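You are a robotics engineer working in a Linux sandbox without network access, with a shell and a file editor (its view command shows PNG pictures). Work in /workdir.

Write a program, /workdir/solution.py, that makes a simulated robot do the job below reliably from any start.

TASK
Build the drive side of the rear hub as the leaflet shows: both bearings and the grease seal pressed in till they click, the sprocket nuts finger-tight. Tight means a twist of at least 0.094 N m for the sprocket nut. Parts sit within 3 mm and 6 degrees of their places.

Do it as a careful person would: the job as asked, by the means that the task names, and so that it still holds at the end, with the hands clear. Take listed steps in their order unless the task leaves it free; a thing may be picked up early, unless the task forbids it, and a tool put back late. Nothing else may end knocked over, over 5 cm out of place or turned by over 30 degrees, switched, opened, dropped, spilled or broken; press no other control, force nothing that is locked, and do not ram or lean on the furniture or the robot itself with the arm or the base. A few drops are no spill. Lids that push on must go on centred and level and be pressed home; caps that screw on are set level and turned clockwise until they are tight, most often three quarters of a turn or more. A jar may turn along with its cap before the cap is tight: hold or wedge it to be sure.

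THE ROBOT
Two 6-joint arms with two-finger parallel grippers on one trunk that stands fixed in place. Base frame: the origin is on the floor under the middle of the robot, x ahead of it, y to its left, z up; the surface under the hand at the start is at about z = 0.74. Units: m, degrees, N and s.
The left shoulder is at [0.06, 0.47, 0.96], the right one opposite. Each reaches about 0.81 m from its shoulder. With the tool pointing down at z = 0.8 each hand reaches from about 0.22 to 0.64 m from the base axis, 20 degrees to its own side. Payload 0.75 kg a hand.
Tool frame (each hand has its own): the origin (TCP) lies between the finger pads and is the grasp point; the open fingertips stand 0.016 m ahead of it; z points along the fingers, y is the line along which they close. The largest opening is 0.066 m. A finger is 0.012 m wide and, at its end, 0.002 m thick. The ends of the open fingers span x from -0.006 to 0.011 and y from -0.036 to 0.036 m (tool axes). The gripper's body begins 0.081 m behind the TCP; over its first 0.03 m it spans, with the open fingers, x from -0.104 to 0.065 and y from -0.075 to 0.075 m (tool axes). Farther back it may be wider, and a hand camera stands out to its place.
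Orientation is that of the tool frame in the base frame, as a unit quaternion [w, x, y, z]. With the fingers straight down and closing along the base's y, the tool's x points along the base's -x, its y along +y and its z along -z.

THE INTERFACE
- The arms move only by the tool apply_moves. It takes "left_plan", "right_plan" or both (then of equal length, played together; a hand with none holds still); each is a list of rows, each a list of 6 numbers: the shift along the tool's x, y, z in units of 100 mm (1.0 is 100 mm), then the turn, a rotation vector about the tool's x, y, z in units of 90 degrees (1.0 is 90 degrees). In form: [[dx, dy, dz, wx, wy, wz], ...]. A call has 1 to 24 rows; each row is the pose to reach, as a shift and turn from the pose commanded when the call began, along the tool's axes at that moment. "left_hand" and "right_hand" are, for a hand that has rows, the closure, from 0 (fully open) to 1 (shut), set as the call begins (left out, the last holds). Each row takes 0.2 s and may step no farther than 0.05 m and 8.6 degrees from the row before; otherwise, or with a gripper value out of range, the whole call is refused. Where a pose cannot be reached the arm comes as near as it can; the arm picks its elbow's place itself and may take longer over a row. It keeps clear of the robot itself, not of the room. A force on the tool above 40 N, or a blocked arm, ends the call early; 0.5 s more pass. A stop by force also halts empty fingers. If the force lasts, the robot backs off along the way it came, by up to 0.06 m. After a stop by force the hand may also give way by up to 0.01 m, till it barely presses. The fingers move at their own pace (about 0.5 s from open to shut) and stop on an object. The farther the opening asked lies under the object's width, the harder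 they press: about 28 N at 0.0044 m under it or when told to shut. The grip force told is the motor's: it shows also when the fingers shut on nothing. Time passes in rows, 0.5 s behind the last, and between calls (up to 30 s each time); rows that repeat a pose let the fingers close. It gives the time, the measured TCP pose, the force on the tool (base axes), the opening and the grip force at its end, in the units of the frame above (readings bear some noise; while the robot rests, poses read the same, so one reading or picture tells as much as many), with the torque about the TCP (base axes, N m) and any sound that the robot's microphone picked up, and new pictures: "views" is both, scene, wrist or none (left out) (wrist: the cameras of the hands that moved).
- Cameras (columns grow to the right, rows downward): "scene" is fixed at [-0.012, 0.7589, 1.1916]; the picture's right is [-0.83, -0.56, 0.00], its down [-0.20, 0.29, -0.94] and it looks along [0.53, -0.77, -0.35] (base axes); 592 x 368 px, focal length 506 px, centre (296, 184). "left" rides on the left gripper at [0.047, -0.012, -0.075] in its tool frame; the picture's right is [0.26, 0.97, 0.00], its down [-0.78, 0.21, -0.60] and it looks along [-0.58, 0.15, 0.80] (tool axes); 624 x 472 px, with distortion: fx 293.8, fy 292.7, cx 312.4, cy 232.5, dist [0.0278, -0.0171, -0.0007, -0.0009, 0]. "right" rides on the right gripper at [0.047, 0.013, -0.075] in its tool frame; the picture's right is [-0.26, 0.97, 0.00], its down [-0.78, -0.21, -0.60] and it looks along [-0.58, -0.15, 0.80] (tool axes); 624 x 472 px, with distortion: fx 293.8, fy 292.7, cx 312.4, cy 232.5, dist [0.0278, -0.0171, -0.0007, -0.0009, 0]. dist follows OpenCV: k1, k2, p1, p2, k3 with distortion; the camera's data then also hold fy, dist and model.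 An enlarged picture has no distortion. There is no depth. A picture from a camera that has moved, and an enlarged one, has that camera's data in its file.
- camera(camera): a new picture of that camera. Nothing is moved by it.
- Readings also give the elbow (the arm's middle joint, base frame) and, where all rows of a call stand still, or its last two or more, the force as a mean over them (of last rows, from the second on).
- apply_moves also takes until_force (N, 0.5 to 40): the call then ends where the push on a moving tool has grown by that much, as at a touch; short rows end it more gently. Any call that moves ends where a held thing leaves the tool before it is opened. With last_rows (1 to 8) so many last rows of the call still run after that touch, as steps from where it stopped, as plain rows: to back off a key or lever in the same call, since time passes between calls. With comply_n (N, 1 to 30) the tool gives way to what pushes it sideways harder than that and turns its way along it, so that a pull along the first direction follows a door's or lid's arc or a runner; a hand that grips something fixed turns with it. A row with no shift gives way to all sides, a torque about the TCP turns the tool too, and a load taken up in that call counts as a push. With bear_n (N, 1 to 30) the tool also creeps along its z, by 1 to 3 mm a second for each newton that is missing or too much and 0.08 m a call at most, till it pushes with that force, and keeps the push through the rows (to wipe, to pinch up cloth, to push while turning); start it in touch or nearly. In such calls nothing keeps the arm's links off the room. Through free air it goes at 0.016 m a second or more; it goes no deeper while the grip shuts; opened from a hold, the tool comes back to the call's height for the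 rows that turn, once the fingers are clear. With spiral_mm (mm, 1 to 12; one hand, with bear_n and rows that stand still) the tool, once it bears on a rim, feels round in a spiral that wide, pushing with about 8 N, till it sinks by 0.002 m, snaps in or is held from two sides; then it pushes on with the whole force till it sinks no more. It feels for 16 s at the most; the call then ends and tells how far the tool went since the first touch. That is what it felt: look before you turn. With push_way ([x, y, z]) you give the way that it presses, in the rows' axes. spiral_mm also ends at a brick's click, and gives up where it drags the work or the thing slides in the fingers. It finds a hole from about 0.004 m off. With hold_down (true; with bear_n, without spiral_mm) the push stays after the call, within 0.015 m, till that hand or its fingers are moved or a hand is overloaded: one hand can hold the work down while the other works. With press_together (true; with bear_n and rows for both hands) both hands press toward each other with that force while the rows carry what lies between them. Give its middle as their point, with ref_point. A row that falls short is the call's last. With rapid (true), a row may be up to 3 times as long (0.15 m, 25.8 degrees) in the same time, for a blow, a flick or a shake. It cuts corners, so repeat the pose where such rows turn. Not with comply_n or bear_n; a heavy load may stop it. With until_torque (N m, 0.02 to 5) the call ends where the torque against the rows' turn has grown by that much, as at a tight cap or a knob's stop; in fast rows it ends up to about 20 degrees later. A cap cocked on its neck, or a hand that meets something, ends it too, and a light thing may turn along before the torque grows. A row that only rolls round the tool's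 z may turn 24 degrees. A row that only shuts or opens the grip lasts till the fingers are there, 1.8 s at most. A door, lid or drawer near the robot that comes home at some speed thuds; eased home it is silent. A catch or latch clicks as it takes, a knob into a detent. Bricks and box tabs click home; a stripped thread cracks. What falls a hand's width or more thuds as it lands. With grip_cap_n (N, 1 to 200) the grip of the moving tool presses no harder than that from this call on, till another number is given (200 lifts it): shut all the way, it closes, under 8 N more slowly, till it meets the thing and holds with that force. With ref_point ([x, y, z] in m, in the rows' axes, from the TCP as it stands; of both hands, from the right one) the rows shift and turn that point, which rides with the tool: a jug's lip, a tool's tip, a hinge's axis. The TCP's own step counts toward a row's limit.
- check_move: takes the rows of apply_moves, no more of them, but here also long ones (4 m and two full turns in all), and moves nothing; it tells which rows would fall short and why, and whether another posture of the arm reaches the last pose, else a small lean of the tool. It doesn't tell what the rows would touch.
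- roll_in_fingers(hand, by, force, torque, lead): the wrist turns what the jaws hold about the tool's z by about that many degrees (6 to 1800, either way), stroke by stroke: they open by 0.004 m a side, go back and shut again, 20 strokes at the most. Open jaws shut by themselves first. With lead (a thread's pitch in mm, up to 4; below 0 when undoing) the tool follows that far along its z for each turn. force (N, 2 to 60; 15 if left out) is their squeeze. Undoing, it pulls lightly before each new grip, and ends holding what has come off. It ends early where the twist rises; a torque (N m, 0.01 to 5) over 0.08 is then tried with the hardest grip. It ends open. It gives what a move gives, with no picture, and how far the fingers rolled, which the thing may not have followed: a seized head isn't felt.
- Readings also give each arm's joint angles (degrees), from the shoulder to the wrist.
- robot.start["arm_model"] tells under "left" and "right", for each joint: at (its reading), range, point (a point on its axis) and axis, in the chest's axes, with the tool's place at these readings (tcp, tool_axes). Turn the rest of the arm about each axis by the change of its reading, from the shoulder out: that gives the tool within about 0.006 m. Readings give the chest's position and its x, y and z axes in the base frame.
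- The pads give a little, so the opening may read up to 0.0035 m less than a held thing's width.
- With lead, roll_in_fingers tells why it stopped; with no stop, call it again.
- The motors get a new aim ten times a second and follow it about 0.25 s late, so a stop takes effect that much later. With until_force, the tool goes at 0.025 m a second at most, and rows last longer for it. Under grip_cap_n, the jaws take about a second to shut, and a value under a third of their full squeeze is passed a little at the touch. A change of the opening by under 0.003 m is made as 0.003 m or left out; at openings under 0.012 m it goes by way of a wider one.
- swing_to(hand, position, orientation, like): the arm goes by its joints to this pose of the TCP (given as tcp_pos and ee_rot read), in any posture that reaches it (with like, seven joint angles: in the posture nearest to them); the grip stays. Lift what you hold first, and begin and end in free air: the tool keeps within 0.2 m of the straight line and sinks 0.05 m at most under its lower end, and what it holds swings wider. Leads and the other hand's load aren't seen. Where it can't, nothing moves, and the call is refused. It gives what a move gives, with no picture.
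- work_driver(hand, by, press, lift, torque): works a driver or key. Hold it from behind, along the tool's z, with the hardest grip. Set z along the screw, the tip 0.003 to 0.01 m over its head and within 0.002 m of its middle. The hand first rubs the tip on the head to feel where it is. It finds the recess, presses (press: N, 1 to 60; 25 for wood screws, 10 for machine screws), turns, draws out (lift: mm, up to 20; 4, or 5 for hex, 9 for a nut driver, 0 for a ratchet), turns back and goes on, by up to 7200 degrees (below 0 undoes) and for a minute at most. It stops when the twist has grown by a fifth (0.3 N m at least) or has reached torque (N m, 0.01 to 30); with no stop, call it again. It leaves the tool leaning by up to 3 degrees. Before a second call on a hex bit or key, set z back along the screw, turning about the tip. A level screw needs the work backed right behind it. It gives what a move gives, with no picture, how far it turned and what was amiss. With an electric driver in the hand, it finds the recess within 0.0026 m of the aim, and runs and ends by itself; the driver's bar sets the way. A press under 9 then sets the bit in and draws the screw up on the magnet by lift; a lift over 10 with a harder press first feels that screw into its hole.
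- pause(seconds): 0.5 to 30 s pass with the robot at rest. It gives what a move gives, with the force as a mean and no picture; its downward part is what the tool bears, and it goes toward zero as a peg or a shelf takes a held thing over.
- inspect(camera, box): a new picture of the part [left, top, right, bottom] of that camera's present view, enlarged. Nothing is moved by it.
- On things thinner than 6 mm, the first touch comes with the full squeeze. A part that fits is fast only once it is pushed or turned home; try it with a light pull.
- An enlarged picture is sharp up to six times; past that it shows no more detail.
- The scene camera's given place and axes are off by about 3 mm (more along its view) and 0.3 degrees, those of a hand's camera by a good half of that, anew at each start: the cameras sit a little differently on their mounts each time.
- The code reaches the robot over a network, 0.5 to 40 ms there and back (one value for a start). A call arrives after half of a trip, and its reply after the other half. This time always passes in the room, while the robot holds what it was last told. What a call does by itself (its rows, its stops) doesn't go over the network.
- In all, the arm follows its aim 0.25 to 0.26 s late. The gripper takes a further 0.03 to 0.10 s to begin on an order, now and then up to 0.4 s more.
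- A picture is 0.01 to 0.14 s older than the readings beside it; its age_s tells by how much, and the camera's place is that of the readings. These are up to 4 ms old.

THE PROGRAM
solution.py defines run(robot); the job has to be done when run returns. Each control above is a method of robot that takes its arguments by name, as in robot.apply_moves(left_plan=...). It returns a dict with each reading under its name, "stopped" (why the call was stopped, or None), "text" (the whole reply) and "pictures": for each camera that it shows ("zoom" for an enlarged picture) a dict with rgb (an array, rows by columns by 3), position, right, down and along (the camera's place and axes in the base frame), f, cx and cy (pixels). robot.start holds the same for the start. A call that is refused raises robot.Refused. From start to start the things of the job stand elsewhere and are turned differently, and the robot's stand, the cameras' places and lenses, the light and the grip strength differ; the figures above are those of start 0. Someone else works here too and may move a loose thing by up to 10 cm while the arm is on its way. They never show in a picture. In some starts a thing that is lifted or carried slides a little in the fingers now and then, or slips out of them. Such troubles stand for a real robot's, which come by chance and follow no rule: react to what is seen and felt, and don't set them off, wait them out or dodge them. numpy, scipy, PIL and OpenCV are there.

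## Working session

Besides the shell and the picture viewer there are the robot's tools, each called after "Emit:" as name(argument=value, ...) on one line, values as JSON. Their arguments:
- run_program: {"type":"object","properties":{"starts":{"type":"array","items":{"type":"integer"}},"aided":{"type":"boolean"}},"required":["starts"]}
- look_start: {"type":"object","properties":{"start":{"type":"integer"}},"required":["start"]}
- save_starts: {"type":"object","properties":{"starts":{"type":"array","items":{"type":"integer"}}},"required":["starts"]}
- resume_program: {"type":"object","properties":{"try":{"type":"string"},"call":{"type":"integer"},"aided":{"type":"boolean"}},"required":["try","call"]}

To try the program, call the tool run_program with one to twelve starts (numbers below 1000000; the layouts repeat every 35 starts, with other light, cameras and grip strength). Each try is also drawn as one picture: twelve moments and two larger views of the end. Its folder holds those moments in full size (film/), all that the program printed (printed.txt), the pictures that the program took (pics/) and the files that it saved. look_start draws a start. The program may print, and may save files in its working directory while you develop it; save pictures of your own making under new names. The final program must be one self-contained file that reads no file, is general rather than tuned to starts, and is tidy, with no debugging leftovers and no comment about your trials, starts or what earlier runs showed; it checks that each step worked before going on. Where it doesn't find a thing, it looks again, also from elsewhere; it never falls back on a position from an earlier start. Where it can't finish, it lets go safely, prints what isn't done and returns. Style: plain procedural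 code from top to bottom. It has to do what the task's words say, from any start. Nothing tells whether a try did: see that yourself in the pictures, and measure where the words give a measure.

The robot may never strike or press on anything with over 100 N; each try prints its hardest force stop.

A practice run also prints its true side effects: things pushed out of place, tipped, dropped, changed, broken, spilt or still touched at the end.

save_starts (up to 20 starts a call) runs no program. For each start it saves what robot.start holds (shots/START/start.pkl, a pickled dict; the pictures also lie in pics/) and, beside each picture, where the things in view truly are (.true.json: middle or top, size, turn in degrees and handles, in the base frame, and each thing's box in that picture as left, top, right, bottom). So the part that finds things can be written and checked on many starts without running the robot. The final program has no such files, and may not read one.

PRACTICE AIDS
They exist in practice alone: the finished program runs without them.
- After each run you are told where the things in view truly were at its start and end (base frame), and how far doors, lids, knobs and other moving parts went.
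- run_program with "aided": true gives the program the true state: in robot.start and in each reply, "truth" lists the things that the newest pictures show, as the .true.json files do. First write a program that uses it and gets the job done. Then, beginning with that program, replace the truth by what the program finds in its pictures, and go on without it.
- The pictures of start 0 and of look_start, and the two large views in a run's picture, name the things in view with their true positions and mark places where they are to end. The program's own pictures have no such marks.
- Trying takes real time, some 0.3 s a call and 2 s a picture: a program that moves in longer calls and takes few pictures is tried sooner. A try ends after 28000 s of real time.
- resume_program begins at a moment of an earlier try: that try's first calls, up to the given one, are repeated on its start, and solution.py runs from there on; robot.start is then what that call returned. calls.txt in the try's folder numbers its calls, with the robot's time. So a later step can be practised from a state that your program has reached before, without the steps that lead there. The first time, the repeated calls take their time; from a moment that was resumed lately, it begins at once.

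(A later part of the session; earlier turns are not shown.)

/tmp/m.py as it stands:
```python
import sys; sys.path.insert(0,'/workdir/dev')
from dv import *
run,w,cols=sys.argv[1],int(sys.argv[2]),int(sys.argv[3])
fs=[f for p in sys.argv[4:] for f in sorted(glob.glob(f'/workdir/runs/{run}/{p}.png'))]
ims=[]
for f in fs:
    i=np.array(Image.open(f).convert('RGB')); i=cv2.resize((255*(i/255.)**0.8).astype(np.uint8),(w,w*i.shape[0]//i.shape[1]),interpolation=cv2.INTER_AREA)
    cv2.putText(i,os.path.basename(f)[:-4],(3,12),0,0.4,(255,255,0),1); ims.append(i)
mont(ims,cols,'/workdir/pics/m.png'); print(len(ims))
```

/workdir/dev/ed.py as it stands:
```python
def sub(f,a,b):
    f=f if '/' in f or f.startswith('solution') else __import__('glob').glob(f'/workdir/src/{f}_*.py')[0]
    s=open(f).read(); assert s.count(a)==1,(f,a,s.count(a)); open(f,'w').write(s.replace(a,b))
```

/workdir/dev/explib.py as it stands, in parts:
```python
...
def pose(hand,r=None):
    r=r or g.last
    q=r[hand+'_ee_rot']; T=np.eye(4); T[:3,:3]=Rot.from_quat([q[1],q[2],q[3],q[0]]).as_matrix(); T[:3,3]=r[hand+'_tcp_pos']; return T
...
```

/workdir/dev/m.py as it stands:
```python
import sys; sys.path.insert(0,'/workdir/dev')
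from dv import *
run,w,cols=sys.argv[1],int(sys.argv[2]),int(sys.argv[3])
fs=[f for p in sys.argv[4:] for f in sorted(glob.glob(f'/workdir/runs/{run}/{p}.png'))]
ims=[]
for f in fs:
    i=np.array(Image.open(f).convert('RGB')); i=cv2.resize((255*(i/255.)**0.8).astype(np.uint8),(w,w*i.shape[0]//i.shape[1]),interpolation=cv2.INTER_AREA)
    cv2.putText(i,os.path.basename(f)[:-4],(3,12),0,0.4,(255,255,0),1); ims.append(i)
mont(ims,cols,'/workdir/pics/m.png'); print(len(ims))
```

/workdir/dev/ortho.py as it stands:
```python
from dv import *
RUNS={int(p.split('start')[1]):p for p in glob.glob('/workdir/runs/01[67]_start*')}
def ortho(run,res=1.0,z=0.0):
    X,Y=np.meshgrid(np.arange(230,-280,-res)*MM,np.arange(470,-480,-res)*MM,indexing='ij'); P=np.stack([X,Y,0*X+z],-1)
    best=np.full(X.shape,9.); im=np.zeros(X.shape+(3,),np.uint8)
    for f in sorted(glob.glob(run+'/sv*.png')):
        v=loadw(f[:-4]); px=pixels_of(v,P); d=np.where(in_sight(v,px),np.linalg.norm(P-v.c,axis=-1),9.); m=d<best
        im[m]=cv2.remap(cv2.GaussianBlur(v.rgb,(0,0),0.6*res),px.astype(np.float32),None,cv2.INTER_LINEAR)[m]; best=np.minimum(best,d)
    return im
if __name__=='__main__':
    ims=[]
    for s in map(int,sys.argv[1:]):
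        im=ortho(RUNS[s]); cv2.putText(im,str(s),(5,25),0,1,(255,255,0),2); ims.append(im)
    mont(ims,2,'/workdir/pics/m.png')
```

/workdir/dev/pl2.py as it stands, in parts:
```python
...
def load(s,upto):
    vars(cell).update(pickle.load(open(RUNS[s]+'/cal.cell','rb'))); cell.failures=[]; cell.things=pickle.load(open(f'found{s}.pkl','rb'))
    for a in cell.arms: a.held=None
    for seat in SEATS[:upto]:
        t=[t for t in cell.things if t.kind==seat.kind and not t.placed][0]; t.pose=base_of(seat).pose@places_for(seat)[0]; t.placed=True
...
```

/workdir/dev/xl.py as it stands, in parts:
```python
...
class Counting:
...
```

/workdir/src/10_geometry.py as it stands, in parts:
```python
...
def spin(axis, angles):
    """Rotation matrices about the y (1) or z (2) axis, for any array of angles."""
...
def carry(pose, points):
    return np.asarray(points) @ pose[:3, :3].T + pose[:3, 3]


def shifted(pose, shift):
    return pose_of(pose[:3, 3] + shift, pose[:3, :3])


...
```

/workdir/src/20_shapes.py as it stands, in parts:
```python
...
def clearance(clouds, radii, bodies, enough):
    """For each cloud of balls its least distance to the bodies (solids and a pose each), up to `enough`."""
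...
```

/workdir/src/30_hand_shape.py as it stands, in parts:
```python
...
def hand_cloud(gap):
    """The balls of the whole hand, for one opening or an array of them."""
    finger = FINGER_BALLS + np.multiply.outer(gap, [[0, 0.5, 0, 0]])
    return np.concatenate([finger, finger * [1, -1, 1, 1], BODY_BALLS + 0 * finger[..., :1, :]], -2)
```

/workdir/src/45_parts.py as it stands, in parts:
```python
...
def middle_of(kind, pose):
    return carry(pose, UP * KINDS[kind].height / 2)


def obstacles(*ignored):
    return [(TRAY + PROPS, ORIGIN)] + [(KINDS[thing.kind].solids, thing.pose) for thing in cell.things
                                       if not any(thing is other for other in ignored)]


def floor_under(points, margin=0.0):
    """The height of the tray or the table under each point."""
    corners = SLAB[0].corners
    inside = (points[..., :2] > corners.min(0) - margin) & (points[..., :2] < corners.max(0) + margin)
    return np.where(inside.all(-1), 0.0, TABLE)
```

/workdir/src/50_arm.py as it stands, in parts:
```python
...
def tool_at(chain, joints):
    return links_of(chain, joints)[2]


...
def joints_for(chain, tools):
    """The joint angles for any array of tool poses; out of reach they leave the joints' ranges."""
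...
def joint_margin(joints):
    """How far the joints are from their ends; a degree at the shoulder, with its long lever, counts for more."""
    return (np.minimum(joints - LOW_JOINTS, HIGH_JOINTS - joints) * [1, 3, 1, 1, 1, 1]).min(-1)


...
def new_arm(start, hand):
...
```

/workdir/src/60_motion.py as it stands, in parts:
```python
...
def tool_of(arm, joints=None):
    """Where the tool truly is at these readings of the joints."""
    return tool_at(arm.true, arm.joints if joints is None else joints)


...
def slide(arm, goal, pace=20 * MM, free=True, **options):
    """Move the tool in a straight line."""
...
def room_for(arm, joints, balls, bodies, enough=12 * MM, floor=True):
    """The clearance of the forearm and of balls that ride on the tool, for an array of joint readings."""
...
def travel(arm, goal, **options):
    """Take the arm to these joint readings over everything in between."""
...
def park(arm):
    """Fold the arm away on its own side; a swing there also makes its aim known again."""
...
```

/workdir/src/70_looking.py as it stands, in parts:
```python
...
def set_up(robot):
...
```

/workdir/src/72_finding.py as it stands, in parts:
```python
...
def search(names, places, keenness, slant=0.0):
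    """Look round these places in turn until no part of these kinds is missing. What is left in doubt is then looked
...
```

```bash
cd /workdir; grep -H "passed its limit\|blocked\|left the tool" runs/*/printed.txt | cut -c1-150 | awk -F: '{print $1": "$2":"$3}' | sed 's/runs.//; s/.printed.txt//; s/apply_moves stopped in //; s/(the readings.*//; s/; the commanded.*//' | grep -v "058_start3" | tail -50
```

```text
027_start0:   !! 236 row 1 (left hand): the force on the tool passed its limit at 40 N 
027_start0:   !! 237 row 2 (left hand): the force on the tool passed its limit at 40 N 
030_start0:   !! 152 row 1 (left hand): the force on the tool passed its limit at 48 N 
031_start0:   !! 213 row 1 (left hand): the held thing left the tool
036_start0:   !! 297 row 4 (left hand): the held thing left the tool
037_start0:   !! 301 row 3 (left hand): the held thing left the tool
038_start0:   !! 300 row 2 (left hand): the held thing left the tool
039_start0:   !! 299 row 5 (left hand): the held thing left the tool
039_start0:   !! 319 row 5 (left hand): the held thing left the tool
039_start0:   !! 336 row 6 (left hand): the held thing left the tool
040_start0:   !! 305 row 9 (left hand): the held thing left the tool
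042_start0:   !! 390 row 4 (right hand): the held thing left the tool
046_start0:   !! 435 row 1 (right hand): the held thing left the tool
047_start0:   !! 435 row 1 (right hand): the held thing left the tool
048_start0:   !! 433 row 1 (right hand): the held thing left the tool
049_start0:   !! 433 row 1 (right hand): the held thing left the tool
049_start0:   !! 437 row 1 (right hand): the held thing left the tool
049_start0:   !! 441 row 1 (right hand): the held thing left the tool
054_start0:   !! 596 row 14 (right hand): the held thing left the tool
058_start1:   !! 421 row 5 (left hand): the force on the tool passed its limit at 40 N 
058_start2:   !! 357 row 5 (left hand): the force on the tool passed its limit at 47 N 
058_start2:   !! 385 row 1 (left hand): the force on the tool passed its limit at 44 N 
058_start2:   !! 386 row 5 (left hand): the force on the tool passed its limit at 45 N 
058_start2:   !! 420 row 3 (left hand): the force on the tool passed its limit at 40 N 
058_start9:   !! 385 row 1 (left hand): the force on the tool passed its limit at 40 N 
058_start9:   !! 386 row 8 (left hand): the force on the tool passed its limit at 40 N 
058_start9:   !! 552 row 4 (right hand): the force on the tool passed its limit at 40 N 
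058_start9:   !! 564 row 6 (right hand): the force on the tool passed its limit at 40 N 
058_start9:   !! 567 row 16 (right hand): the held thing left the tool
058_start9:   !! 568 row 8 (right hand): the arm was blocked
058_start9:   !! 642 row 1 (right hand): the held thing left the tool
058_start9:   !! 737 row 15 (right hand): the held thing left the tool
[ctx7] started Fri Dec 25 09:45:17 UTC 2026
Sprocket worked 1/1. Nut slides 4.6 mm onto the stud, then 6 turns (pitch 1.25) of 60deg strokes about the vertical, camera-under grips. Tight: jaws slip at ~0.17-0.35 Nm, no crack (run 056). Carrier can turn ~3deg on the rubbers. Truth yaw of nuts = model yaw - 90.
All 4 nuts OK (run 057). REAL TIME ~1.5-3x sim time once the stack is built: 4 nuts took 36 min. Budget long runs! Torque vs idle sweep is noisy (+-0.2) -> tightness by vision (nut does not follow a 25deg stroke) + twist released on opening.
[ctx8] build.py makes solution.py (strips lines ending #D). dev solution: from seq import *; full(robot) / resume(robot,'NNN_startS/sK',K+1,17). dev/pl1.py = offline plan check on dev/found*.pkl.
```

```bash
cd /workdir; cat > solution.py <<'E'
import sys; sys.path.insert(0,'/workdir/dev')
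from seq import *
def run(robot):
    set_up(Counting(robot))
    for arm in cell.arms: park(arm)
    arm=cell.arms[1]; cell.things=[]
    arm.true.shoulder=np.array([-0.4746,-0.5655,0.2124])
    for J in ([48,67,54,-65,52,-75],[30,70,25,20,60,150],[20,45,100,10,40,160]):
        j=np.array(J)*DEG; T=tool_of(arm,j); T=shifted(T,UP*(0.075-T[2,3])); j=joints_for(arm.true,T)
        travel(arm,joints_for(arm.true,shifted(T,UP*.14)))
        for pace in (18,24,35,45):
            slide(arm,T,pace=20*MM); f0=arm.wrench[:3].round()
            ok=slide(arm,shifted(T,UP*.139),pace=pace*MM)
            print(J,pace,ok,f0,arm.wrench[:3].round())
E
```

```text
(no output)
```

Emit:
run_program(starts=[9])

```text
start 9: the program ran to its end; ended at 74 s after 33 calls; force stops 0; side effects: none; picture: runs/060_start9/film.png
truly, at the start (base frame, m): distance tube middle [0.589, 0.349, 0.772], turned -174.0 degrees; sealing ring middle [0.6, 0.4, 0.765], turned -90.0 degrees; cush rubber middle [0.566, 0.239, 0.759], turned -152.0 degrees; cush rubber middle [0.495, 0.312, 0.759], turned -90.0 degrees; cush rubber middle [0.495, 0.374, 0.759], turned -90.0 degrees; cush rubber middle [0.316, 0.383, 0.754], turned 8.0 degrees; flanged sleeve middle [0.463, 0.436, 0.756], turned -53.0 degrees; sprocket carrier middle [0.575, -0.085, 0.769], turned -90.0 degrees; axle collar middle [0.357, 0.157, 0.759], turned -146.0 degrees; rear sprocket middle [0.423, -0.17, 0.762], turned -90.0 degrees; hub bearing middle [0.633, 0.277, 0.755], turned 75.0 degrees; carrier bearing middle [0.61, -0.215, 0.755], turned -90.0 degrees; grease seal middle [0.549, -0.225, 0.753], turned 158.0 degrees; sprocket nut middle [0.665, 0.112, 0.746], turned -133.0 degrees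; sprocket nut middle [0.371, -0.008, 0.754], turned 67.0 degrees; sprocket nut middle [0.327, 0.091, 0.746], turned -137.0 degrees
truly, at the end (base frame, m): distance tube middle [0.589, 0.349, 0.772], turned -174.0 degrees; sealing ring middle [0.6, 0.4, 0.765], turned -90.0 degrees; cush rubber middle [0.566, 0.239, 0.759], turned -152.0 degrees; cush rubber middle [0.495, 0.312, 0.759], turned -90.0 degrees; cush rubber middle [0.495, 0.374, 0.759], turned -90.0 degrees; cush rubber middle [0.316, 0.383, 0.754], turned 8.0 degrees; flanged sleeve middle [0.463, 0.436, 0.756], turned -53.0 degrees; sprocket carrier middle [0.575, -0.085, 0.769], turned -90.0 degrees; axle collar middle [0.357, 0.157, 0.759], turned -146.0 degrees; rear sprocket middle [0.423, -0.17, 0.762], turned -90.0 degrees; hub bearing middle [0.633, 0.277, 0.755], turned 75.0 degrees; carrier bearing middle [0.61, -0.215, 0.755], turned -90.0 degrees; grease seal middle [0.549, -0.225, 0.753], turned 158.0 degrees; sprocket nut middle [0.665, 0.112, 0.746], turned -133.0 degrees; sprocket nut middle [0.371, -0.008, 0.754], turned 67.0 degrees; sprocket nut middle [0.327, 0.091, 0.746], turned -137.0 degrees
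[48, 67, 54, -65, 52, -75] 18 True [-4. -3.  4.] [ 2.  2. -4.]
[48, 67, 54, -65, 52, -75] 24 True [-7. -7.  3.] [ 2.  1. -5.]
[48, 67, 54, -65, 52, -75] 35 True [-8. -8.  3.] [ 2.  3. -5.]
[48, 67, 54, -65, 52, -75] 45 True [2. 2. 2.] [ 2.  2. -6.]
[30, 70, 25, 20, 60, 150] 18 True [1. 1. 4.] [ 6.  2. -3.]
[30, 70, 25, 20, 60, 150] 24 True [-1.  0.  3.] [16.  9.  2.]
[30, 70, 25, 20, 60, 150] 35 True [2. 1. 4.] [16.  9.  0.]
[30, 70, 25, 20, 60, 150] 45 True [-1. -0.  3.] [14.  9.  0.]
[20, 45, 100, 10, 40, 160] 18 True [ 2. -0.  5.] [ 1.  1. -5.]
[20, 45, 100, 10, 40, 160] 24 True [ 1. -0.  4.] [ 1.  1. -4.]
[20, 45, 100, 10, 40, 160] 35 True [1. 1. 3.] [ 1.  0. -5.]
[20, 45, 100, 10, 40, 160] 45 True [1. 0. 3.] [ 2.  0. -6.]
```

```bash
cd /workdir/dev; export OMP_NUM_THREADS=1; cat tp.py | head -40; cat pl3.py; ls found*.pkl
```

```text
from xl import *
from ortho import RUNS
import dv
def things_from_truth(T,H):
    out=[]
    for t in T:
        k=NAMES[t['name']]; c=np.array(t['centre'])-H; tl=t['tilt']*DEG
        R=spin(1,tl*np.sign(c[0]) if t['tilt']<60 else tl)@spin(2,t['yaw']*DEG if KINDS[k].folds else 0)
        if k=='sprocket': R=np.eye(3)
        if k=='nut': R=R@spin(2,90*DEG)
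        p=pose_of(c,R)@pose_of((0,0,-KINDS[k].height/2))
        if t['tilt']==0 and k not in('sprocket','O-ring'): p[2,3]=float(floor_under(p[:3,3]))
        out.append(SimpleNamespace(kind=k,pose=p,tilt=t['tilt'],placed=False))
    out.append(SimpleNamespace(kind='driver',pose=pose_of((-.14,.3,0)),tilt=0,placed=False))
    return out
STEPS=[('tube',27.5,40),('hub bearing',74,13),('rubber',61,14),('rubber',61,14),('rubber',61,14),('rubber',61,14),('O-ring',80,6),('sleeve',86,4),('carrier',68.8,2),('carrier bearing',88.5,20),('seal',100.5,8),('collar',100.5,8),('sprocket',90.4,17),('nut',106,0),('nut',106,0),('nut',106,0)]
def goals_for(kind,z):
    taken=[t.pose[:2,3] for t in cell.things if t.placed and t.kind==kind]
    if kind=='rubber': G=[pose_of(44*MM*heading(k*90*DEG)+UP*z*MM,spin(2,k*90*DEG)) for k in range(4)]
    elif kind=='nut': G=[pose_of(50*MM*heading(k*90*DEG)+UP*z*MM,spin(2,a*DEG)) for k in range(4) for a in (0,15,30,45)]
    elif kind=='sprocket': G=[pose_of(UP*z*MM,spin(2,a*DEG)) for a in (0,90)]
    else: G=[pose_of(UP*z*MM)]
    return [g for g in G if all(np.linalg.norm(g[:2,3]-p)>.01 for p in taken)]
if __name__=='__main__':
  prepare_grips(); ONLY=os.environ.get('ONLY')
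  for s in map(int,sys.argv[1:]):
    vars(cell).update(pickle.load(open(RUNS[s]+'/cal.cell','rb'))); T,H=pickle.load(open(RUNS[s]+'/truth.pkl','rb')); cell.things=things_from_truth(T,H)+[SimpleNamespace(kind='hub',pose=ORIGIN,placed=True)]; print('==',s,H[:2])
    for kind,z,drop in STEPS:
        th=[t for t in cell.things if t.kind==kind and not t.placed][0]; t0=time.time()
        if ONLY and kind not in ONLY.split(','): th.pose=goals_for(kind,z)[0]; th.placed=True; continue
        G=[site_of(th,g,drop*MM) for g in goals_for(kind,z)]; st=site_of(th,th.pose)
        mv,c=cheapest_way(th,st,G,[])
        if mv:
            side,g,a,b=mv[0]; K=KINDS[kind]; ta=a.cost[side,:,g].argmin(); tb=b.cost[side,:,g].argmin(); A=a.pose@K.turns[ta]@K.grips[g]; B=b.pose@K.turns[tb]@K.grips[g]
            print(f'{kind:16s} t{th.tilt:<3} {HANDS[side]:5s} cost {c-5:.1f} tilt {angle_between(A[:3,2],-UP)/DEG:.0f}/{angle_between(B[:3,2],-UP)/DEG:.0f} cam {B[2,0]:+.1f} rise {b.rise[side,tb,g]/MM:.0f} elbow {joints_for(cell.arms[side].true,A)[2]/DEG:.0f}/{joints_for(cell.arms[side].true,B)[2]/DEG:.0f} {time.time()-t0:.1f}s')
            th.pose=b.pose
        else: print(f'{kind:16s} t{th.tilt:<3} NONE',np.round(th.pose[:3,3]/MM),[np.isfinite(x).sum() for x in st.cost],[sum(np.isfinite(g.cost[k]).sum() for g in G) for k in (0,1)],f'{time.time()-t0:.1f}s'); th.pose=G[0].pose
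        th.placed=True
from pl2 import *
for s in (9,18):
    load(s,0); t=max([t for t in cell.things if t.kind=='nut'],key=lambda t:t.pose[0,3]); m=middle_of('nut',t.pose)
    az,tl,ro=(g.ravel()*DEG for g in np.meshgrid(range(-90,91,5),range(30,66,2),range(0,360,10)))
    T=np.tile(np.eye(4),(len(az),1,1)); T[:,:3,:3]=spin(2,az)@spin(1,math.pi-tl)@spin(2,ro); toes=TOES[(T[:,2,:3]@TOES.T).argmin(1)]
    for dy in (0,-12,12):
      for z in (-5,0):
        T[:,:3,3]=np.r_[m[0],m[1]+dy*MM,z*MM]-np.einsum('nij,nj->ni',T[:,:3,:3],toes)
        for arm in cell.arms:
            J=joints_for(arm.true,T); ok=joint_margin(J)>3*DEG
            if not ok.any(): continue
            r=room_for(arm,J[ok],hand_cloud(0.0),obstacles(t)); k=r.argmax()
            print(s,arm.hand,dy,z,'room',r1(r[k]),'n',(r>.001).sum(),'az,tilt,roll',r1([az[ok][k],tl[ok][k],ro[ok][k]],DEG),'J',np.round(J[ok][k]/DEG))
found0.pkl
found1.pkl
found12.pkl
found13.pkl
found15.pkl
found17.pkl
found18.pkl
found19.pkl
found2.pkl
found3.pkl
found4.pkl
found5.pkl
found9.pkl
```

```bash
cd /workdir/dev; export OMP_NUM_THREADS=1; head -12 pl2.py; cat > pl4.py <<'E'
from pl2 import *
for s in (9,18):
  for upto in (0,13):
    load(s,upto); t=max([t for t in cell.things if t.kind=='nut'],key=lambda t:t.pose[0,3]); m=middle_of('nut',t.pose)
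    print(s,upto,r1(m),np.round(t.pose[:3,2],2),[r1(a.true.shoulder) for a in cell.arms])
    az,tl,ro=(g.ravel()*DEG for g in np.meshgrid(range(-90,91,4),range(30,66,2),range(0,360,6)))
    T=np.tile(np.eye(4),(len(az),1,1)); T[:,:3,:3]=spin(2,az)@spin(1,math.pi-tl)@spin(2,ro)
    for gap in (21*MM,):
      for bite in (2,0):
        T[:,:3,3]=m-T[:,:3,:3]@(TIP-UP*bite*MM)
        toes=np.vstack([TOES+[0,s_*(gap/2+.002),0] for s_ in (-1,1)]); P=toes@np.swapaxes(T[:,:3,:3],1,2)+T[:,None,:3,3]
        lift=np.maximum(0,(floor_under(P,1*MM)+1*MM-P[...,2]).max(1)); T[:,2,3]+=lift
        for arm in cell.arms:
            J=joints_for(arm.true,T); ok=(joint_margin(J)>3*DEG)&(lift<3*MM)
            if not ok.any(): continue
            r=room_for(arm,J[ok],hand_cloud(gap),obstacles(t),floor=False); rf=room_for(arm,J[ok],BODY_BALLS,[],floor=True); r=np.minimum(r,rf)
            for k in np.argsort(-r)[:3]:
              print('  ',arm.hand,bite,'room',r1(r[k]),r1(rf[k]),'n',(r>.001).sum(),'az,tilt,roll',r1([az[ok][k],tl[ok][k],ro[ok][k]],DEG),'lift',r1(lift[ok][k]),'J',np.round(J[ok][k]/DEG))
E
python3 pl4.py
```

```text
from seq import *
from dv import *
prepare_grips()
def load(s,upto):
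    vars(cell).update(pickle.load(open(RUNS[s]+'/cal.cell','rb'))); cell.failures=[]; cell.things=pickle.load(open(f'found{s}.pkl','rb'))
    for a in cell.arms: a.held=None
    for seat in SEATS[:upto]:
        t=[t for t in cell.things if t.kind==seat.kind and not t.placed][0]; t.pose=base_of(seat).pose@places_for(seat)[0]; t.placed=True
if __name__=='__main__':
  for s in (3,13,18):
    load(s,0); t=max([t for t in cell.things if t.kind=='rubber'],key=lambda t:t.pose[1,3]); print(s,r1(t.pose[:3,3]),'yaw',round(bearing_of(t.pose[:3,0])/DEG),'gap',r1(.3784-carry(t.pose,KINDS['rubber'].skin)[:,1].max()),[(o.kind,r1(o.pose[:3,3])) for o in cell.things if 0<np.linalg.norm(o.pose[:3,3]-t.pose[:3,3])<.09])
  for s in (9,18):bash:  8673 Killed                     python3 pl4.py
```

```bash
cd /workdir/dev; export OMP_NUM_THREADS=1; free -m | head -2; sed -i 's/range(-90,91,4),range(30,66,2),range(0,360,6)/range(-84,85,4),range(32,62,3),range(0,360,10)/; s/r=room_for(arm,J\[ok\],hand_cloud(gap),obstacles(t),floor=False)/r=np.concatenate([room_for(arm,j,hand_cloud(gap),obstacles(t),floor=False) for j in np.array_split(J[ok],ok.sum()\/\/60+1)])/' pl4.py; time python3 pl4.py
```

```text
               total        used        free      shared  buff/cache   available
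Mem:            3984         228        3855          13          48        3756
9 0 [135.4, 12.5, -2.5] [ 0.97  0.25 -0.  ] [[-469.3, 367.4, 211.8], [-474.1, -566.4, 212.9]]
   left 2 room -8.5 12.0 n 0 az,tilt,roll [-60.0, 41.0, 160.0] lift 2.5 J [ -23.   80.   31.  -40.   40. -143.]
   left 2 room -9.0 12.0 n 0 az,tilt,roll [-40.0, 32.0, 90.0] lift 2.8 J [-28.  80.  26. -11.  42. 104.]
   left 2 room -9.8 12.0 n 0 az,tilt,roll [-44.0, 35.0, 180.0] lift 0.0 J [ -27.   78.   32.  -18.   37. -156.]
   left 0 room -2.9 12.0 n 0 az,tilt,roll [-60.0, 41.0, 140.0] lift 2.8 J [ -23.   79.   32.  -40.   40. -163.]
   left 0 room -3.0 12.0 n 0 az,tilt,roll [-56.0, 38.0, 80.0] lift 2.7 J [-24.  79.  31. -32.  40. 126.]
   left 0 room -3.7 12.0 n 0 az,tilt,roll [-56.0, 38.0, 70.0] lift 3.0 J [-24.  79.  30. -32.  41. 116.]
9 13 [135.4, 12.5, -2.5] [ 0.97  0.25 -0.  ] [[-469.3, 367.4, 211.8], [-474.1, -566.4, 212.9]]
   left 2 room -12.1 -2.6 n 0 az,tilt,roll [-64.0, 53.0, 350.0] lift 2.1 J [-20.  80.  37. -66.  37.  75.]
   left 2 room -12.2 -8.4 n 0 az,tilt,roll [-64.0, 56.0, 10.0] lift 2.3 J [-20.  79.  40. -74.  37. 103.]
   left 2 room -12.4 3.0 n 0 az,tilt,roll [-64.0, 50.0, 350.0] lift 2.0 J [-21.  80.  35. -59.  38.  68.]
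   left 0 room -8.9 12.0 n 0 az,tilt,roll [-52.0, 35.0, 70.0] lift 2.4 J [-25.  80.  28. -24.  42. 106.]
   left 0 room -9.0 12.0 n 0 az,tilt,roll [-56.0, 38.0, 60.0] lift 3.0 J [-24.  79.  30. -32.  41. 106.]
   left 0 room -9.7 1.4 n 0 az,tilt,roll [-64.0, 47.0, 200.0] lift 1.7 J [-21.  80.  34. -53.  40. -87.]
18 0 [144.0, -13.3, -3.9] [ 0.01 -0.   -1.  ] [[-418.8, 518.7, 211.6], [-423.7, -418.4, 212.0]]
   right 2 room -2.1 12.0 n 0 az,tilt,roll [68.0, 44.0, 10.0] lift 3.0 J [ 28.  79.  33.  44.  41. -56.]
   right 2 room -3.2 -3.2 n 0 az,tilt,roll [68.0, 53.0, 0.0] lift 1.9 J [ 26.  78.  41.  67.  36. -88.]
   right 2 room -4.1 2.5 n 0 az,tilt,roll [68.0, 50.0, 0.0] lift 1.8 J [ 27.  78.  39.  59.  36. -80.]
   right 0 room 2.2 3.0 n 1 az,tilt,roll [72.0, 50.0, 350.0] lift 2.1 J [ 26.  80.  35.  58.  41. -91.]
   right 0 room 0.5 3.0 n 1 az,tilt,roll [72.0, 50.0, 10.0] lift 2.1 J [ 26.  80.  35.  57.  41. -71.]
   right 0 room -1.2 12.0 n 1 az,tilt,roll [68.0, 44.0, 340.0] lift 2.8 J [ 28.  79.  34.  45.  40. -87.]
18 13 [144.0, -13.3, -3.9] [ 0.01 -0.   -1.  ] [[-418.8, 518.7, 211.6], [-423.7, -418.4, 212.0]]
   right 2 room -2.9 6.5 n 0 az,tilt,roll [68.0, 44.0, 170.0] lift 3.0 J [ 27.  79.  34.  46.  40. 103.]
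   right 2 room -3.2 -3.2 n 0 az,tilt,roll [68.0, 53.0, 0.0] lift 1.9 J [ 26.  78.  41.  67.  36. -88.]
   right 2 room -4.0 -2.2 n 0 az,tilt,roll [68.0, 47.0, 180.0] lift 1.7 J [ 27.  78.  37.  53.  38. 105.]
   right 0 room 2.2 3.0 n 1 az,tilt,roll [72.0, 50.0, 350.0] lift 2.1 J [ 26.  80.  35.  58.  41. -91.]
   right 0 room 0.2 12.0 n 1 az,tilt,roll [68.0, 41.0, 160.0] lift 2.4 J [28. 80. 31. 39. 43. 99.]
   right 0 room -0.2 3.0 n 1 az,tilt,roll [72.0, 50.0, 10.0] lift 2.1 J [ 26.  80.  35.  57.  41. -71.]
real	0m4.560s
user	0m3.649s
sys	0m0.670s
```

```bash
cd /workdir/dev; export OMP_NUM_THREADS=1; cat > t2.py <<'E'
from seq import *
s=pickle.load(open('../shots/0/start.pkl','rb')); m=s['arm_model']['left']; print(m['range'],m['at'])
a=new_arm(s,'left'); R=np.delete(np.array(m['range']),2,0)
print(np.round((a.zeros[:,None]+a.signs[:,None]*R*DEG)/DEG,1))
import re,collections
out,L,Rr=pickle.load(open('../runs/059_start3/body.pkl','rb'))
print(collections.Counter((re.search(r'\(row (\d+): ([^;]*);',t) or [0,0,t[:30]])[2] for *_,t in out))
E
python3 t2.py; grep -h "out of reach" ../runs/0[0-5]*/printed.txt | grep -v "robot's body\|joint 6" | cut -c1-200 | head
```

```text
[[-175.0, 175.0], [-104.0, 70.0], [0.0, 0.0], [2.0, 178.0], [-175.0, 175.0], [-105.0, 126.0], [-175.0, 175.0]] [40.2, 5.73, 0.0, 82.52, -0.05, 92.7, 40.07]
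[[ 175.  -175. ]
 [ -92.8   81.2]
 [  -9.2  166.8]
 [ 175.  -175. ]
 [-105.1  125.9]
 [ 174.9 -175.1]]
Counter({"the arm would meet the robot's body": 184, 'every row is in reach': 160, 'joint 6 at its end (1 is at the shoulder)': 69, "the arm can't take that pose from this posture": 4, 'joint 4 at its end (1 is at the shoulder)': 3})
left hand out of reach, approached as far as the arm can: row 7 (row 7: the arm is stretched; short by 0.028 m and 2.0 degrees)
dict_keys(['stopped', 'text', 'time_s', 'left_tcp_pos', 'left_ee_rot', 'left_wrist_force', 'left_wrist_torque', 'left_finger_gap', 'left_gripper_force', 'left_joint angles', 'left_elbow', 'left hand o
```

```bash
cd /workdir/dev; export OMP_NUM_THREADS=1; cat > e1.py <<'E'
from ed import sub
sub('50','HIGH_JOINTS = np.array([120, 81, 150','HIGH_JOINTS = np.array([120, 82.5, 150')
sub('60','''    """The clearance of the forearm and of balls that ride on the tool, for an array of joint readings."""
    elbow, wrist''','''    """The clearance of the forearm and of balls that ride on the tool, for an array of joint readings."""
    if len(joints) > 60:
        return np.concatenate([room_for(arm, part, balls, bodies, enough, floor) for part in np.array_split(joints, 2)])
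    elbow, wrist''')
sub('60','''    room = clearance(clouds, radii, bodies, enough)
''','''    room = np.minimum(clearance(clouds, radii, bodies, enough), off_trunk(arm, joints))
''')
sub('60','''def room_for(''','''def off_trunk(arm, joints):
    """How far the hand's body is from the front of the robot's own trunk, taken as a plane that leans back."""
    reach = np.array([1, 0, 0.25]) @ tool_at(arm.told, joints)[:, :3]
    return (reach[:, :3] @ BODY_BALLS[:, :3].T + reach[:, 3:] - BODY_BALLS[:, 3]).min(1) - 0.386


def room_for(''')
E
python3 e1.py; sed -i 's/for upto in (0,13)/for upto in (0,)/; s/for bite in (2,0)/for bite in (3,1)/' pl4.py; time python3 pl4.py
```

```text
9 0 [135.4, 12.5, -2.5] [ 0.97  0.25 -0.  ] [[-469.3, 367.4, 211.8], [-474.1, -566.4, 212.9]]
   left 3 room -8.3 12.0 n 0 az,tilt,roll [-60.0, 38.0, 160.0] lift 3.0 J [ -23.   81.   26.  -34.   44. -149.]
   left 3 room -9.3 12.0 n 0 az,tilt,roll [-40.0, 32.0, 10.0] lift 1.3 J [-28.  81.  24. -11.  44.  24.]
   left 3 room -9.5 12.0 n 0 az,tilt,roll [-44.0, 35.0, 180.0] lift 0.4 J [ -27.   78.   32.  -18.   37. -156.]
   left 1 room -3.5 12.0 n 0 az,tilt,roll [-56.0, 35.0, 80.0] lift 3.0 J [-25.  81.  24. -27.  46. 121.]
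   left 1 room -4.0 12.0 n 0 az,tilt,roll [-56.0, 38.0, 90.0] lift 3.0 J [-24.  79.  30. -32.  40. 136.]
   left 1 room -4.6 12.0 n 0 az,tilt,roll [-60.0, 38.0, 90.0] lift 3.0 J [-23.  81.  27. -34.  44. 141.]
18 0 [144.0, -13.3, -3.9] [ 0.01 -0.   -1.  ] [[-418.8, 518.7, 211.6], [-423.7, -418.4, 212.0]]
   right 3 room 2.5 2.5 n 2 az,tilt,roll [72.0, 50.0, 0.0] lift 2.5 J [ 26.  81.  34.  57.  42. -80.]
   right 3 room 1.2 8.1 n 2 az,tilt,roll [72.0, 47.0, 0.0] lift 2.4 J [ 26.  81.  31.  50.  43. -74.]
   right 3 room -3.2 -3.2 n 2 az,tilt,roll [68.0, 53.0, 0.0] lift 2.5 J [ 26.  78.  41.  66.  36. -88.]
   right 1 room 3.1 8.6 n 6 az,tilt,roll [72.0, 47.0, 350.0] lift 2.5 J [ 26.  81.  32.  51.  43. -85.]
   right 1 room 2.5 2.5 n 6 az,tilt,roll [72.0, 50.0, 0.0] lift 1.2 J [ 26.  80.  35.  57.  41. -81.]
   right 1 room 2.0 3.0 n 6 az,tilt,roll [72.0, 50.0, 350.0] lift 2.8 J [ 26.  80.  35.  57.  41. -91.]
real	0m1.059s
user	0m0.991s
sys	0m0.068s
```

```bash
cd /workdir/dev; export OMP_NUM_THREADS=1; sed -i 's/for upto in (0,)/for upto in (8,12,13)/; s/for bite in (3,1)/for bite in (2,)/' pl4.py; cat >> pl4.py <<'E'
              B=hand_cloud(gap); rr=[room_for(arm,J[ok][k:k+1],B[i:i+1],obstacles(t),floor=False)[0] for i in range(len(B))]; i=np.argmin(rr); print('       ball',r1(B[i]),r1(carry(T[ok][k],B[i,:3])))
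E
time python3 pl4.py
```

```text
9 8 [135.4, 12.5, -2.5] [ 0.97  0.25 -0.  ] [[-469.3, 367.4, 211.8], [-474.1, -566.4, 212.9]]
   left 2 room -9.0 12.0 n 0 az,tilt,roll [-40.0, 32.0, 90.0] lift 2.8 J [-28.  80.  26. -11.  42. 104.]
       ball [-16.0, -50.2, -86.0, 13.0] [50.3, 59.8, 58.5]
   left 2 room -10.2 12.0 n 0 az,tilt,roll [-56.0, 38.0, 340.0] lift 2.2 J [-24.  80.  27. -31.  42.  26.]
       ball [16.0, -50.2, -86.0, 13.0] [60.0, 31.6, 81.3]
   left 2 room -10.5 12.0 n 0 az,tilt,roll [-36.0, 32.0, 90.0] lift 2.8 J [-29.  79.  27.  -8.  41.  97.]
       ball [-16.0, -50.2, -86.0, 13.0] [47.2, 53.7, 58.5]
9 12 [135.4, 12.5, -2.5] [ 0.97  0.25 -0.  ] [[-469.3, 367.4, 211.8], [-474.1, -566.4, 212.9]]
   left 2 room -11.7 12.0 n 0 az,tilt,roll [-56.0, 38.0, 340.0] lift 2.2 J [-24.  80.  27. -31.  42.  26.]
       ball [16.0, -67.0, -86.0, 13.0] [49.4, 19.0, 84.8]
   left 2 room -11.8 12.0 n 0 az,tilt,roll [-56.0, 41.0, 340.0] lift 2.5 J [-24.  79.  32. -37.  37.  32.]
       ball [16.0, -67.0, -86.0, 13.0] [47.0, 22.7, 82.2]
   left 2 room -11.8 12.0 n 0 az,tilt,roll [-60.0, 41.0, 340.0] lift 2.5 J [-23.  81.  29. -38.  42.  35.]
       ball [16.0, -67.0, -86.0, 13.0] [47.9, 28.8, 82.2]
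9 13 [135.4, 12.5, -2.5] [ 0.97  0.25 -0.  ] [[-469.3, 367.4, 211.8], [-474.1, -566.4, 212.9]]
   left 2 room -11.8 12.0 n 0 az,tilt,roll [-60.0, 41.0, 340.0] lift 2.5 J [-23.  81.  29. -38.  42.  35.]
       ball [16.0, -50.2, -102.0, 13.0] [54.1, 49.5, 90.5]
   left 2 room -11.9 9.1 n 0 az,tilt,roll [-64.0, 44.0, 200.0] lift 2.8 J [-21.  81.  30. -46.  42. -94.]
       ball [16.0, 67.0, -86.0, 13.0] [41.0, 51.9, 65.2]
   left 2 room -11.9 12.0 n 0 az,tilt,roll [-56.0, 38.0, 340.0] lift 2.2 J [-24.  80.  27. -31.  42.  26.]
       ball [16.0, -67.0, -102.0, 13.0] [43.9, 27.2, 97.4]
18 8 [144.0, -13.3, -3.9] [ 0.01 -0.   -1.  ] [[-418.8, 518.7, 211.6], [-423.7, -418.4, 212.0]]
   right 2 room 2.5 2.5 n 2 az,tilt,roll [72.0, 50.0, 0.0] lift 1.8 J [ 26.  80.  34.  57.  41. -81.]
       ball [-16.0, 67.0, -86.0, 13.0] [60.3, -54.1, 76.3]
   right 2 room 1.4 8.1 n 2 az,tilt,roll [72.0, 47.0, 0.0] lift 1.7 J [ 26.  81.  31.  51.  43. -74.]
       ball [-16.0, 67.0, -86.0, 13.0] [61.6, -50.1, 79.5]
   right 2 room -2.1 12.0 n 2 az,tilt,roll [68.0, 44.0, 10.0] lift 3.0 J [ 28.  79.  33.  44.  41. -56.]
       ball [16.0, 67.0, -86.0, 13.0] [54.2, -53.2, 69.8]
18 12 [144.0, -13.3, -3.9] [ 0.01 -0.   -1.  ] [[-418.8, 518.7, 211.6], [-423.7, -418.4, 212.0]]
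   right 2 room 3.3 6.5 n 4 az,tilt,roll [72.0, 44.0, 170.0] lift 3.0 J [ 27.  81.  29.  45.  45. 101.]
       ball [16.0, -67.0, -86.0, 13.0] [58.0, -57.1, 72.1]
   right 2 room 2.5 2.5 n 4 az,tilt,roll [72.0, 50.0, 0.0] lift 1.8 J [ 26.  80.  34.  57.  41. -81.]
       ball [-16.0, 67.0, -86.0, 13.0] [60.3, -54.1, 76.3]
   right 2 room 1.4 8.1 n 4 az,tilt,roll [72.0, 47.0, 0.0] lift 1.7 J [ 26.  81.  31.  51.  43. -74.]
       ball [-16.0, 67.0, -86.0, 13.0] [61.6, -50.1, 79.5]
18 13 [144.0, -13.3, -3.9] [ 0.01 -0.   -1.  ] [[-418.8, 518.7, 211.6], [-423.7, -418.4, 212.0]]
   right 2 room 3.2 6.5 n 2 az,tilt,roll [72.0, 44.0, 170.0] lift 3.0 J [ 27.  81.  29.  45.  45. 101.]
       ball [16.0, -67.0, -102.0, 13.0] [54.5, -67.6, 83.6]
   right 2 room 2.5 2.5 n 2 az,tilt,roll [72.0, 50.0, 0.0] lift 1.8 J [ 26.  80.  34.  57.  41. -81.]
       ball [-16.0, 67.0, -102.0, 13.0] [56.5, -65.8, 86.6]
   right 2 room -0.0 8.1 n 2 az,tilt,roll [72.0, 47.0, 0.0] lift 1.7 J [ 26.  81.  31.  51.  43. -74.]
       ball [-16.0, 67.0, -102.0, 13.0] [58.0, -61.2, 90.4]
real	0m14.862s
user	0m14.521s
sys	0m0.308s
```

```bash
cd /workdir; sed -n '/^def firmness/,$p' src/40_vision.py; python3 dev/m.py 058_start1 400 4 f053 f054 f056 f063 f065 f077 f083 f089
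```

```text
def firmness(shift, tilt, axes=ORIGIN[:3, :3], pivot=(0, 0, 0)):
    """The information matrix of a pose known to these standard deviations, along the given axes and about a
    pivot that lies so far from its origin."""
    both = lever(pivot).T @ np.kron(np.eye(2), axes)
    return both @ np.diag(1 / np.r_[np.ones(3) * shift, np.ones(3) * tilt] ** 2) @ both.T


def fit(view, solids, pose, firm, screens=(), search=0, reaches=(9, 6, 4, 3)):
    """Lay a body's outline on the edges of a view, held to the expected pose with the information `firm`. The
    result has the pose, the share of the outline that met an edge, its count of points, its information, and as
    its evidence the length of outline that met an edge less that which didn't."""
    expected = pose
    result = SimpleNamespace(pose=pose, share=0.0, count=0, firm=np.zeros((6, 6)), evidence=-1.0)
    for reach in ((0,) if search else ()) + tuple(reaches):
        points, tangents = outline(view, solids, pose, screens)
        if len(points) < 12:
            return result
        pixels, normals = drawn(view, points, tangents, pose)
        slopes = pixel_slopes(view, carry(pose, points), normals, pose[:3, 3])
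        if not reach:
            shift = best_shift(view, pixels, normals, search)
            pose = nudged(pose, np.linalg.solve(slopes.T @ slopes + 0.05 * firm, slopes.T @ (normals @ shift)))
            continue
        where, weight = edges_across(view, pixels, normals, reach)
        trust, step, pull = min(1.0, 60 / len(slopes)), np.zeros(6), step_between(pose, expected)
        for width in np.geomspace(reach / 2.2, max(0.7, reach / 6), 8):
            miss = where - (slopes @ step)[:, None]
            vote = weight * np.exp(-0.5 * (miss / width) ** 2)
            vote /= vote.sum(1, keepdims=True) + 0.15
            seen = slopes.T * vote.sum(1) @ slopes * trust / width ** 2
            step = np.linalg.solve(seen + firm, slopes.T @ (vote * where).sum(1) * trust / width ** 2 + firm @ pull)
        pose = nudged(pose, step)
        met = (weight * (np.abs(where - (slopes @ step)[:, None]) < 1.3)).max(1) > 0.1
        result = SimpleNamespace(pose=pose, share=float(met.mean()), count=len(met), firm=seen, evidence=-1.0)
    flat = pixels * np.linalg.norm(pose[:3, 3] - view.pose[:3, 3]) / view.focal
    lengths = np.minimum(KDTree(flat).query(flat, 3)[0][:, 1:].mean(1), 4 * MM)
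    result.evidence = float(lengths @ np.where(met, 1, -1))
    return result


def best_fit(view, solids, poses, firm_for, screens=(), search=12, tries=3, detail=50):
    """The best of the fits that start from the most promising of many poses."""
    starts, steps = [], np.linspace(-search, search, 2 * math.ceil(search / 4) + 1)
    shifts = np.stack(np.meshgrid(steps, steps), -1).reshape(-1, 1, 2)
    for pose in poses:
        points, tangents = outline(view, solids, pose, most=detail)
        score, shift = -1.0, np.zeros(3)
        if len(points) >= 12:
            pixels, normals = drawn(view, points, tangents, pose)
            scores = agreement(view, pixels + shifts, normals, 2).mean(1)
            middle = carry(pose, points).mean(0)
            moved = on_level(view, pixels_of(view, middle) + shifts[scores.argmax()], middle[2])[0]
            score, shift = scores.max(), moved - middle
        starts.append((score, shifted(pose, shift)))
    starts.sort(key=lambda start: -start[0])
    fits = [fit(view, solids, pose, firm_for(pose), screens) for k, (score, pose) in enumerate(starts[:tries])
            if k == 0 or score > max(0.12, 0.7 * starts[0][0])]
    return max(fits, key=lambda found: found.evidence)
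8
```

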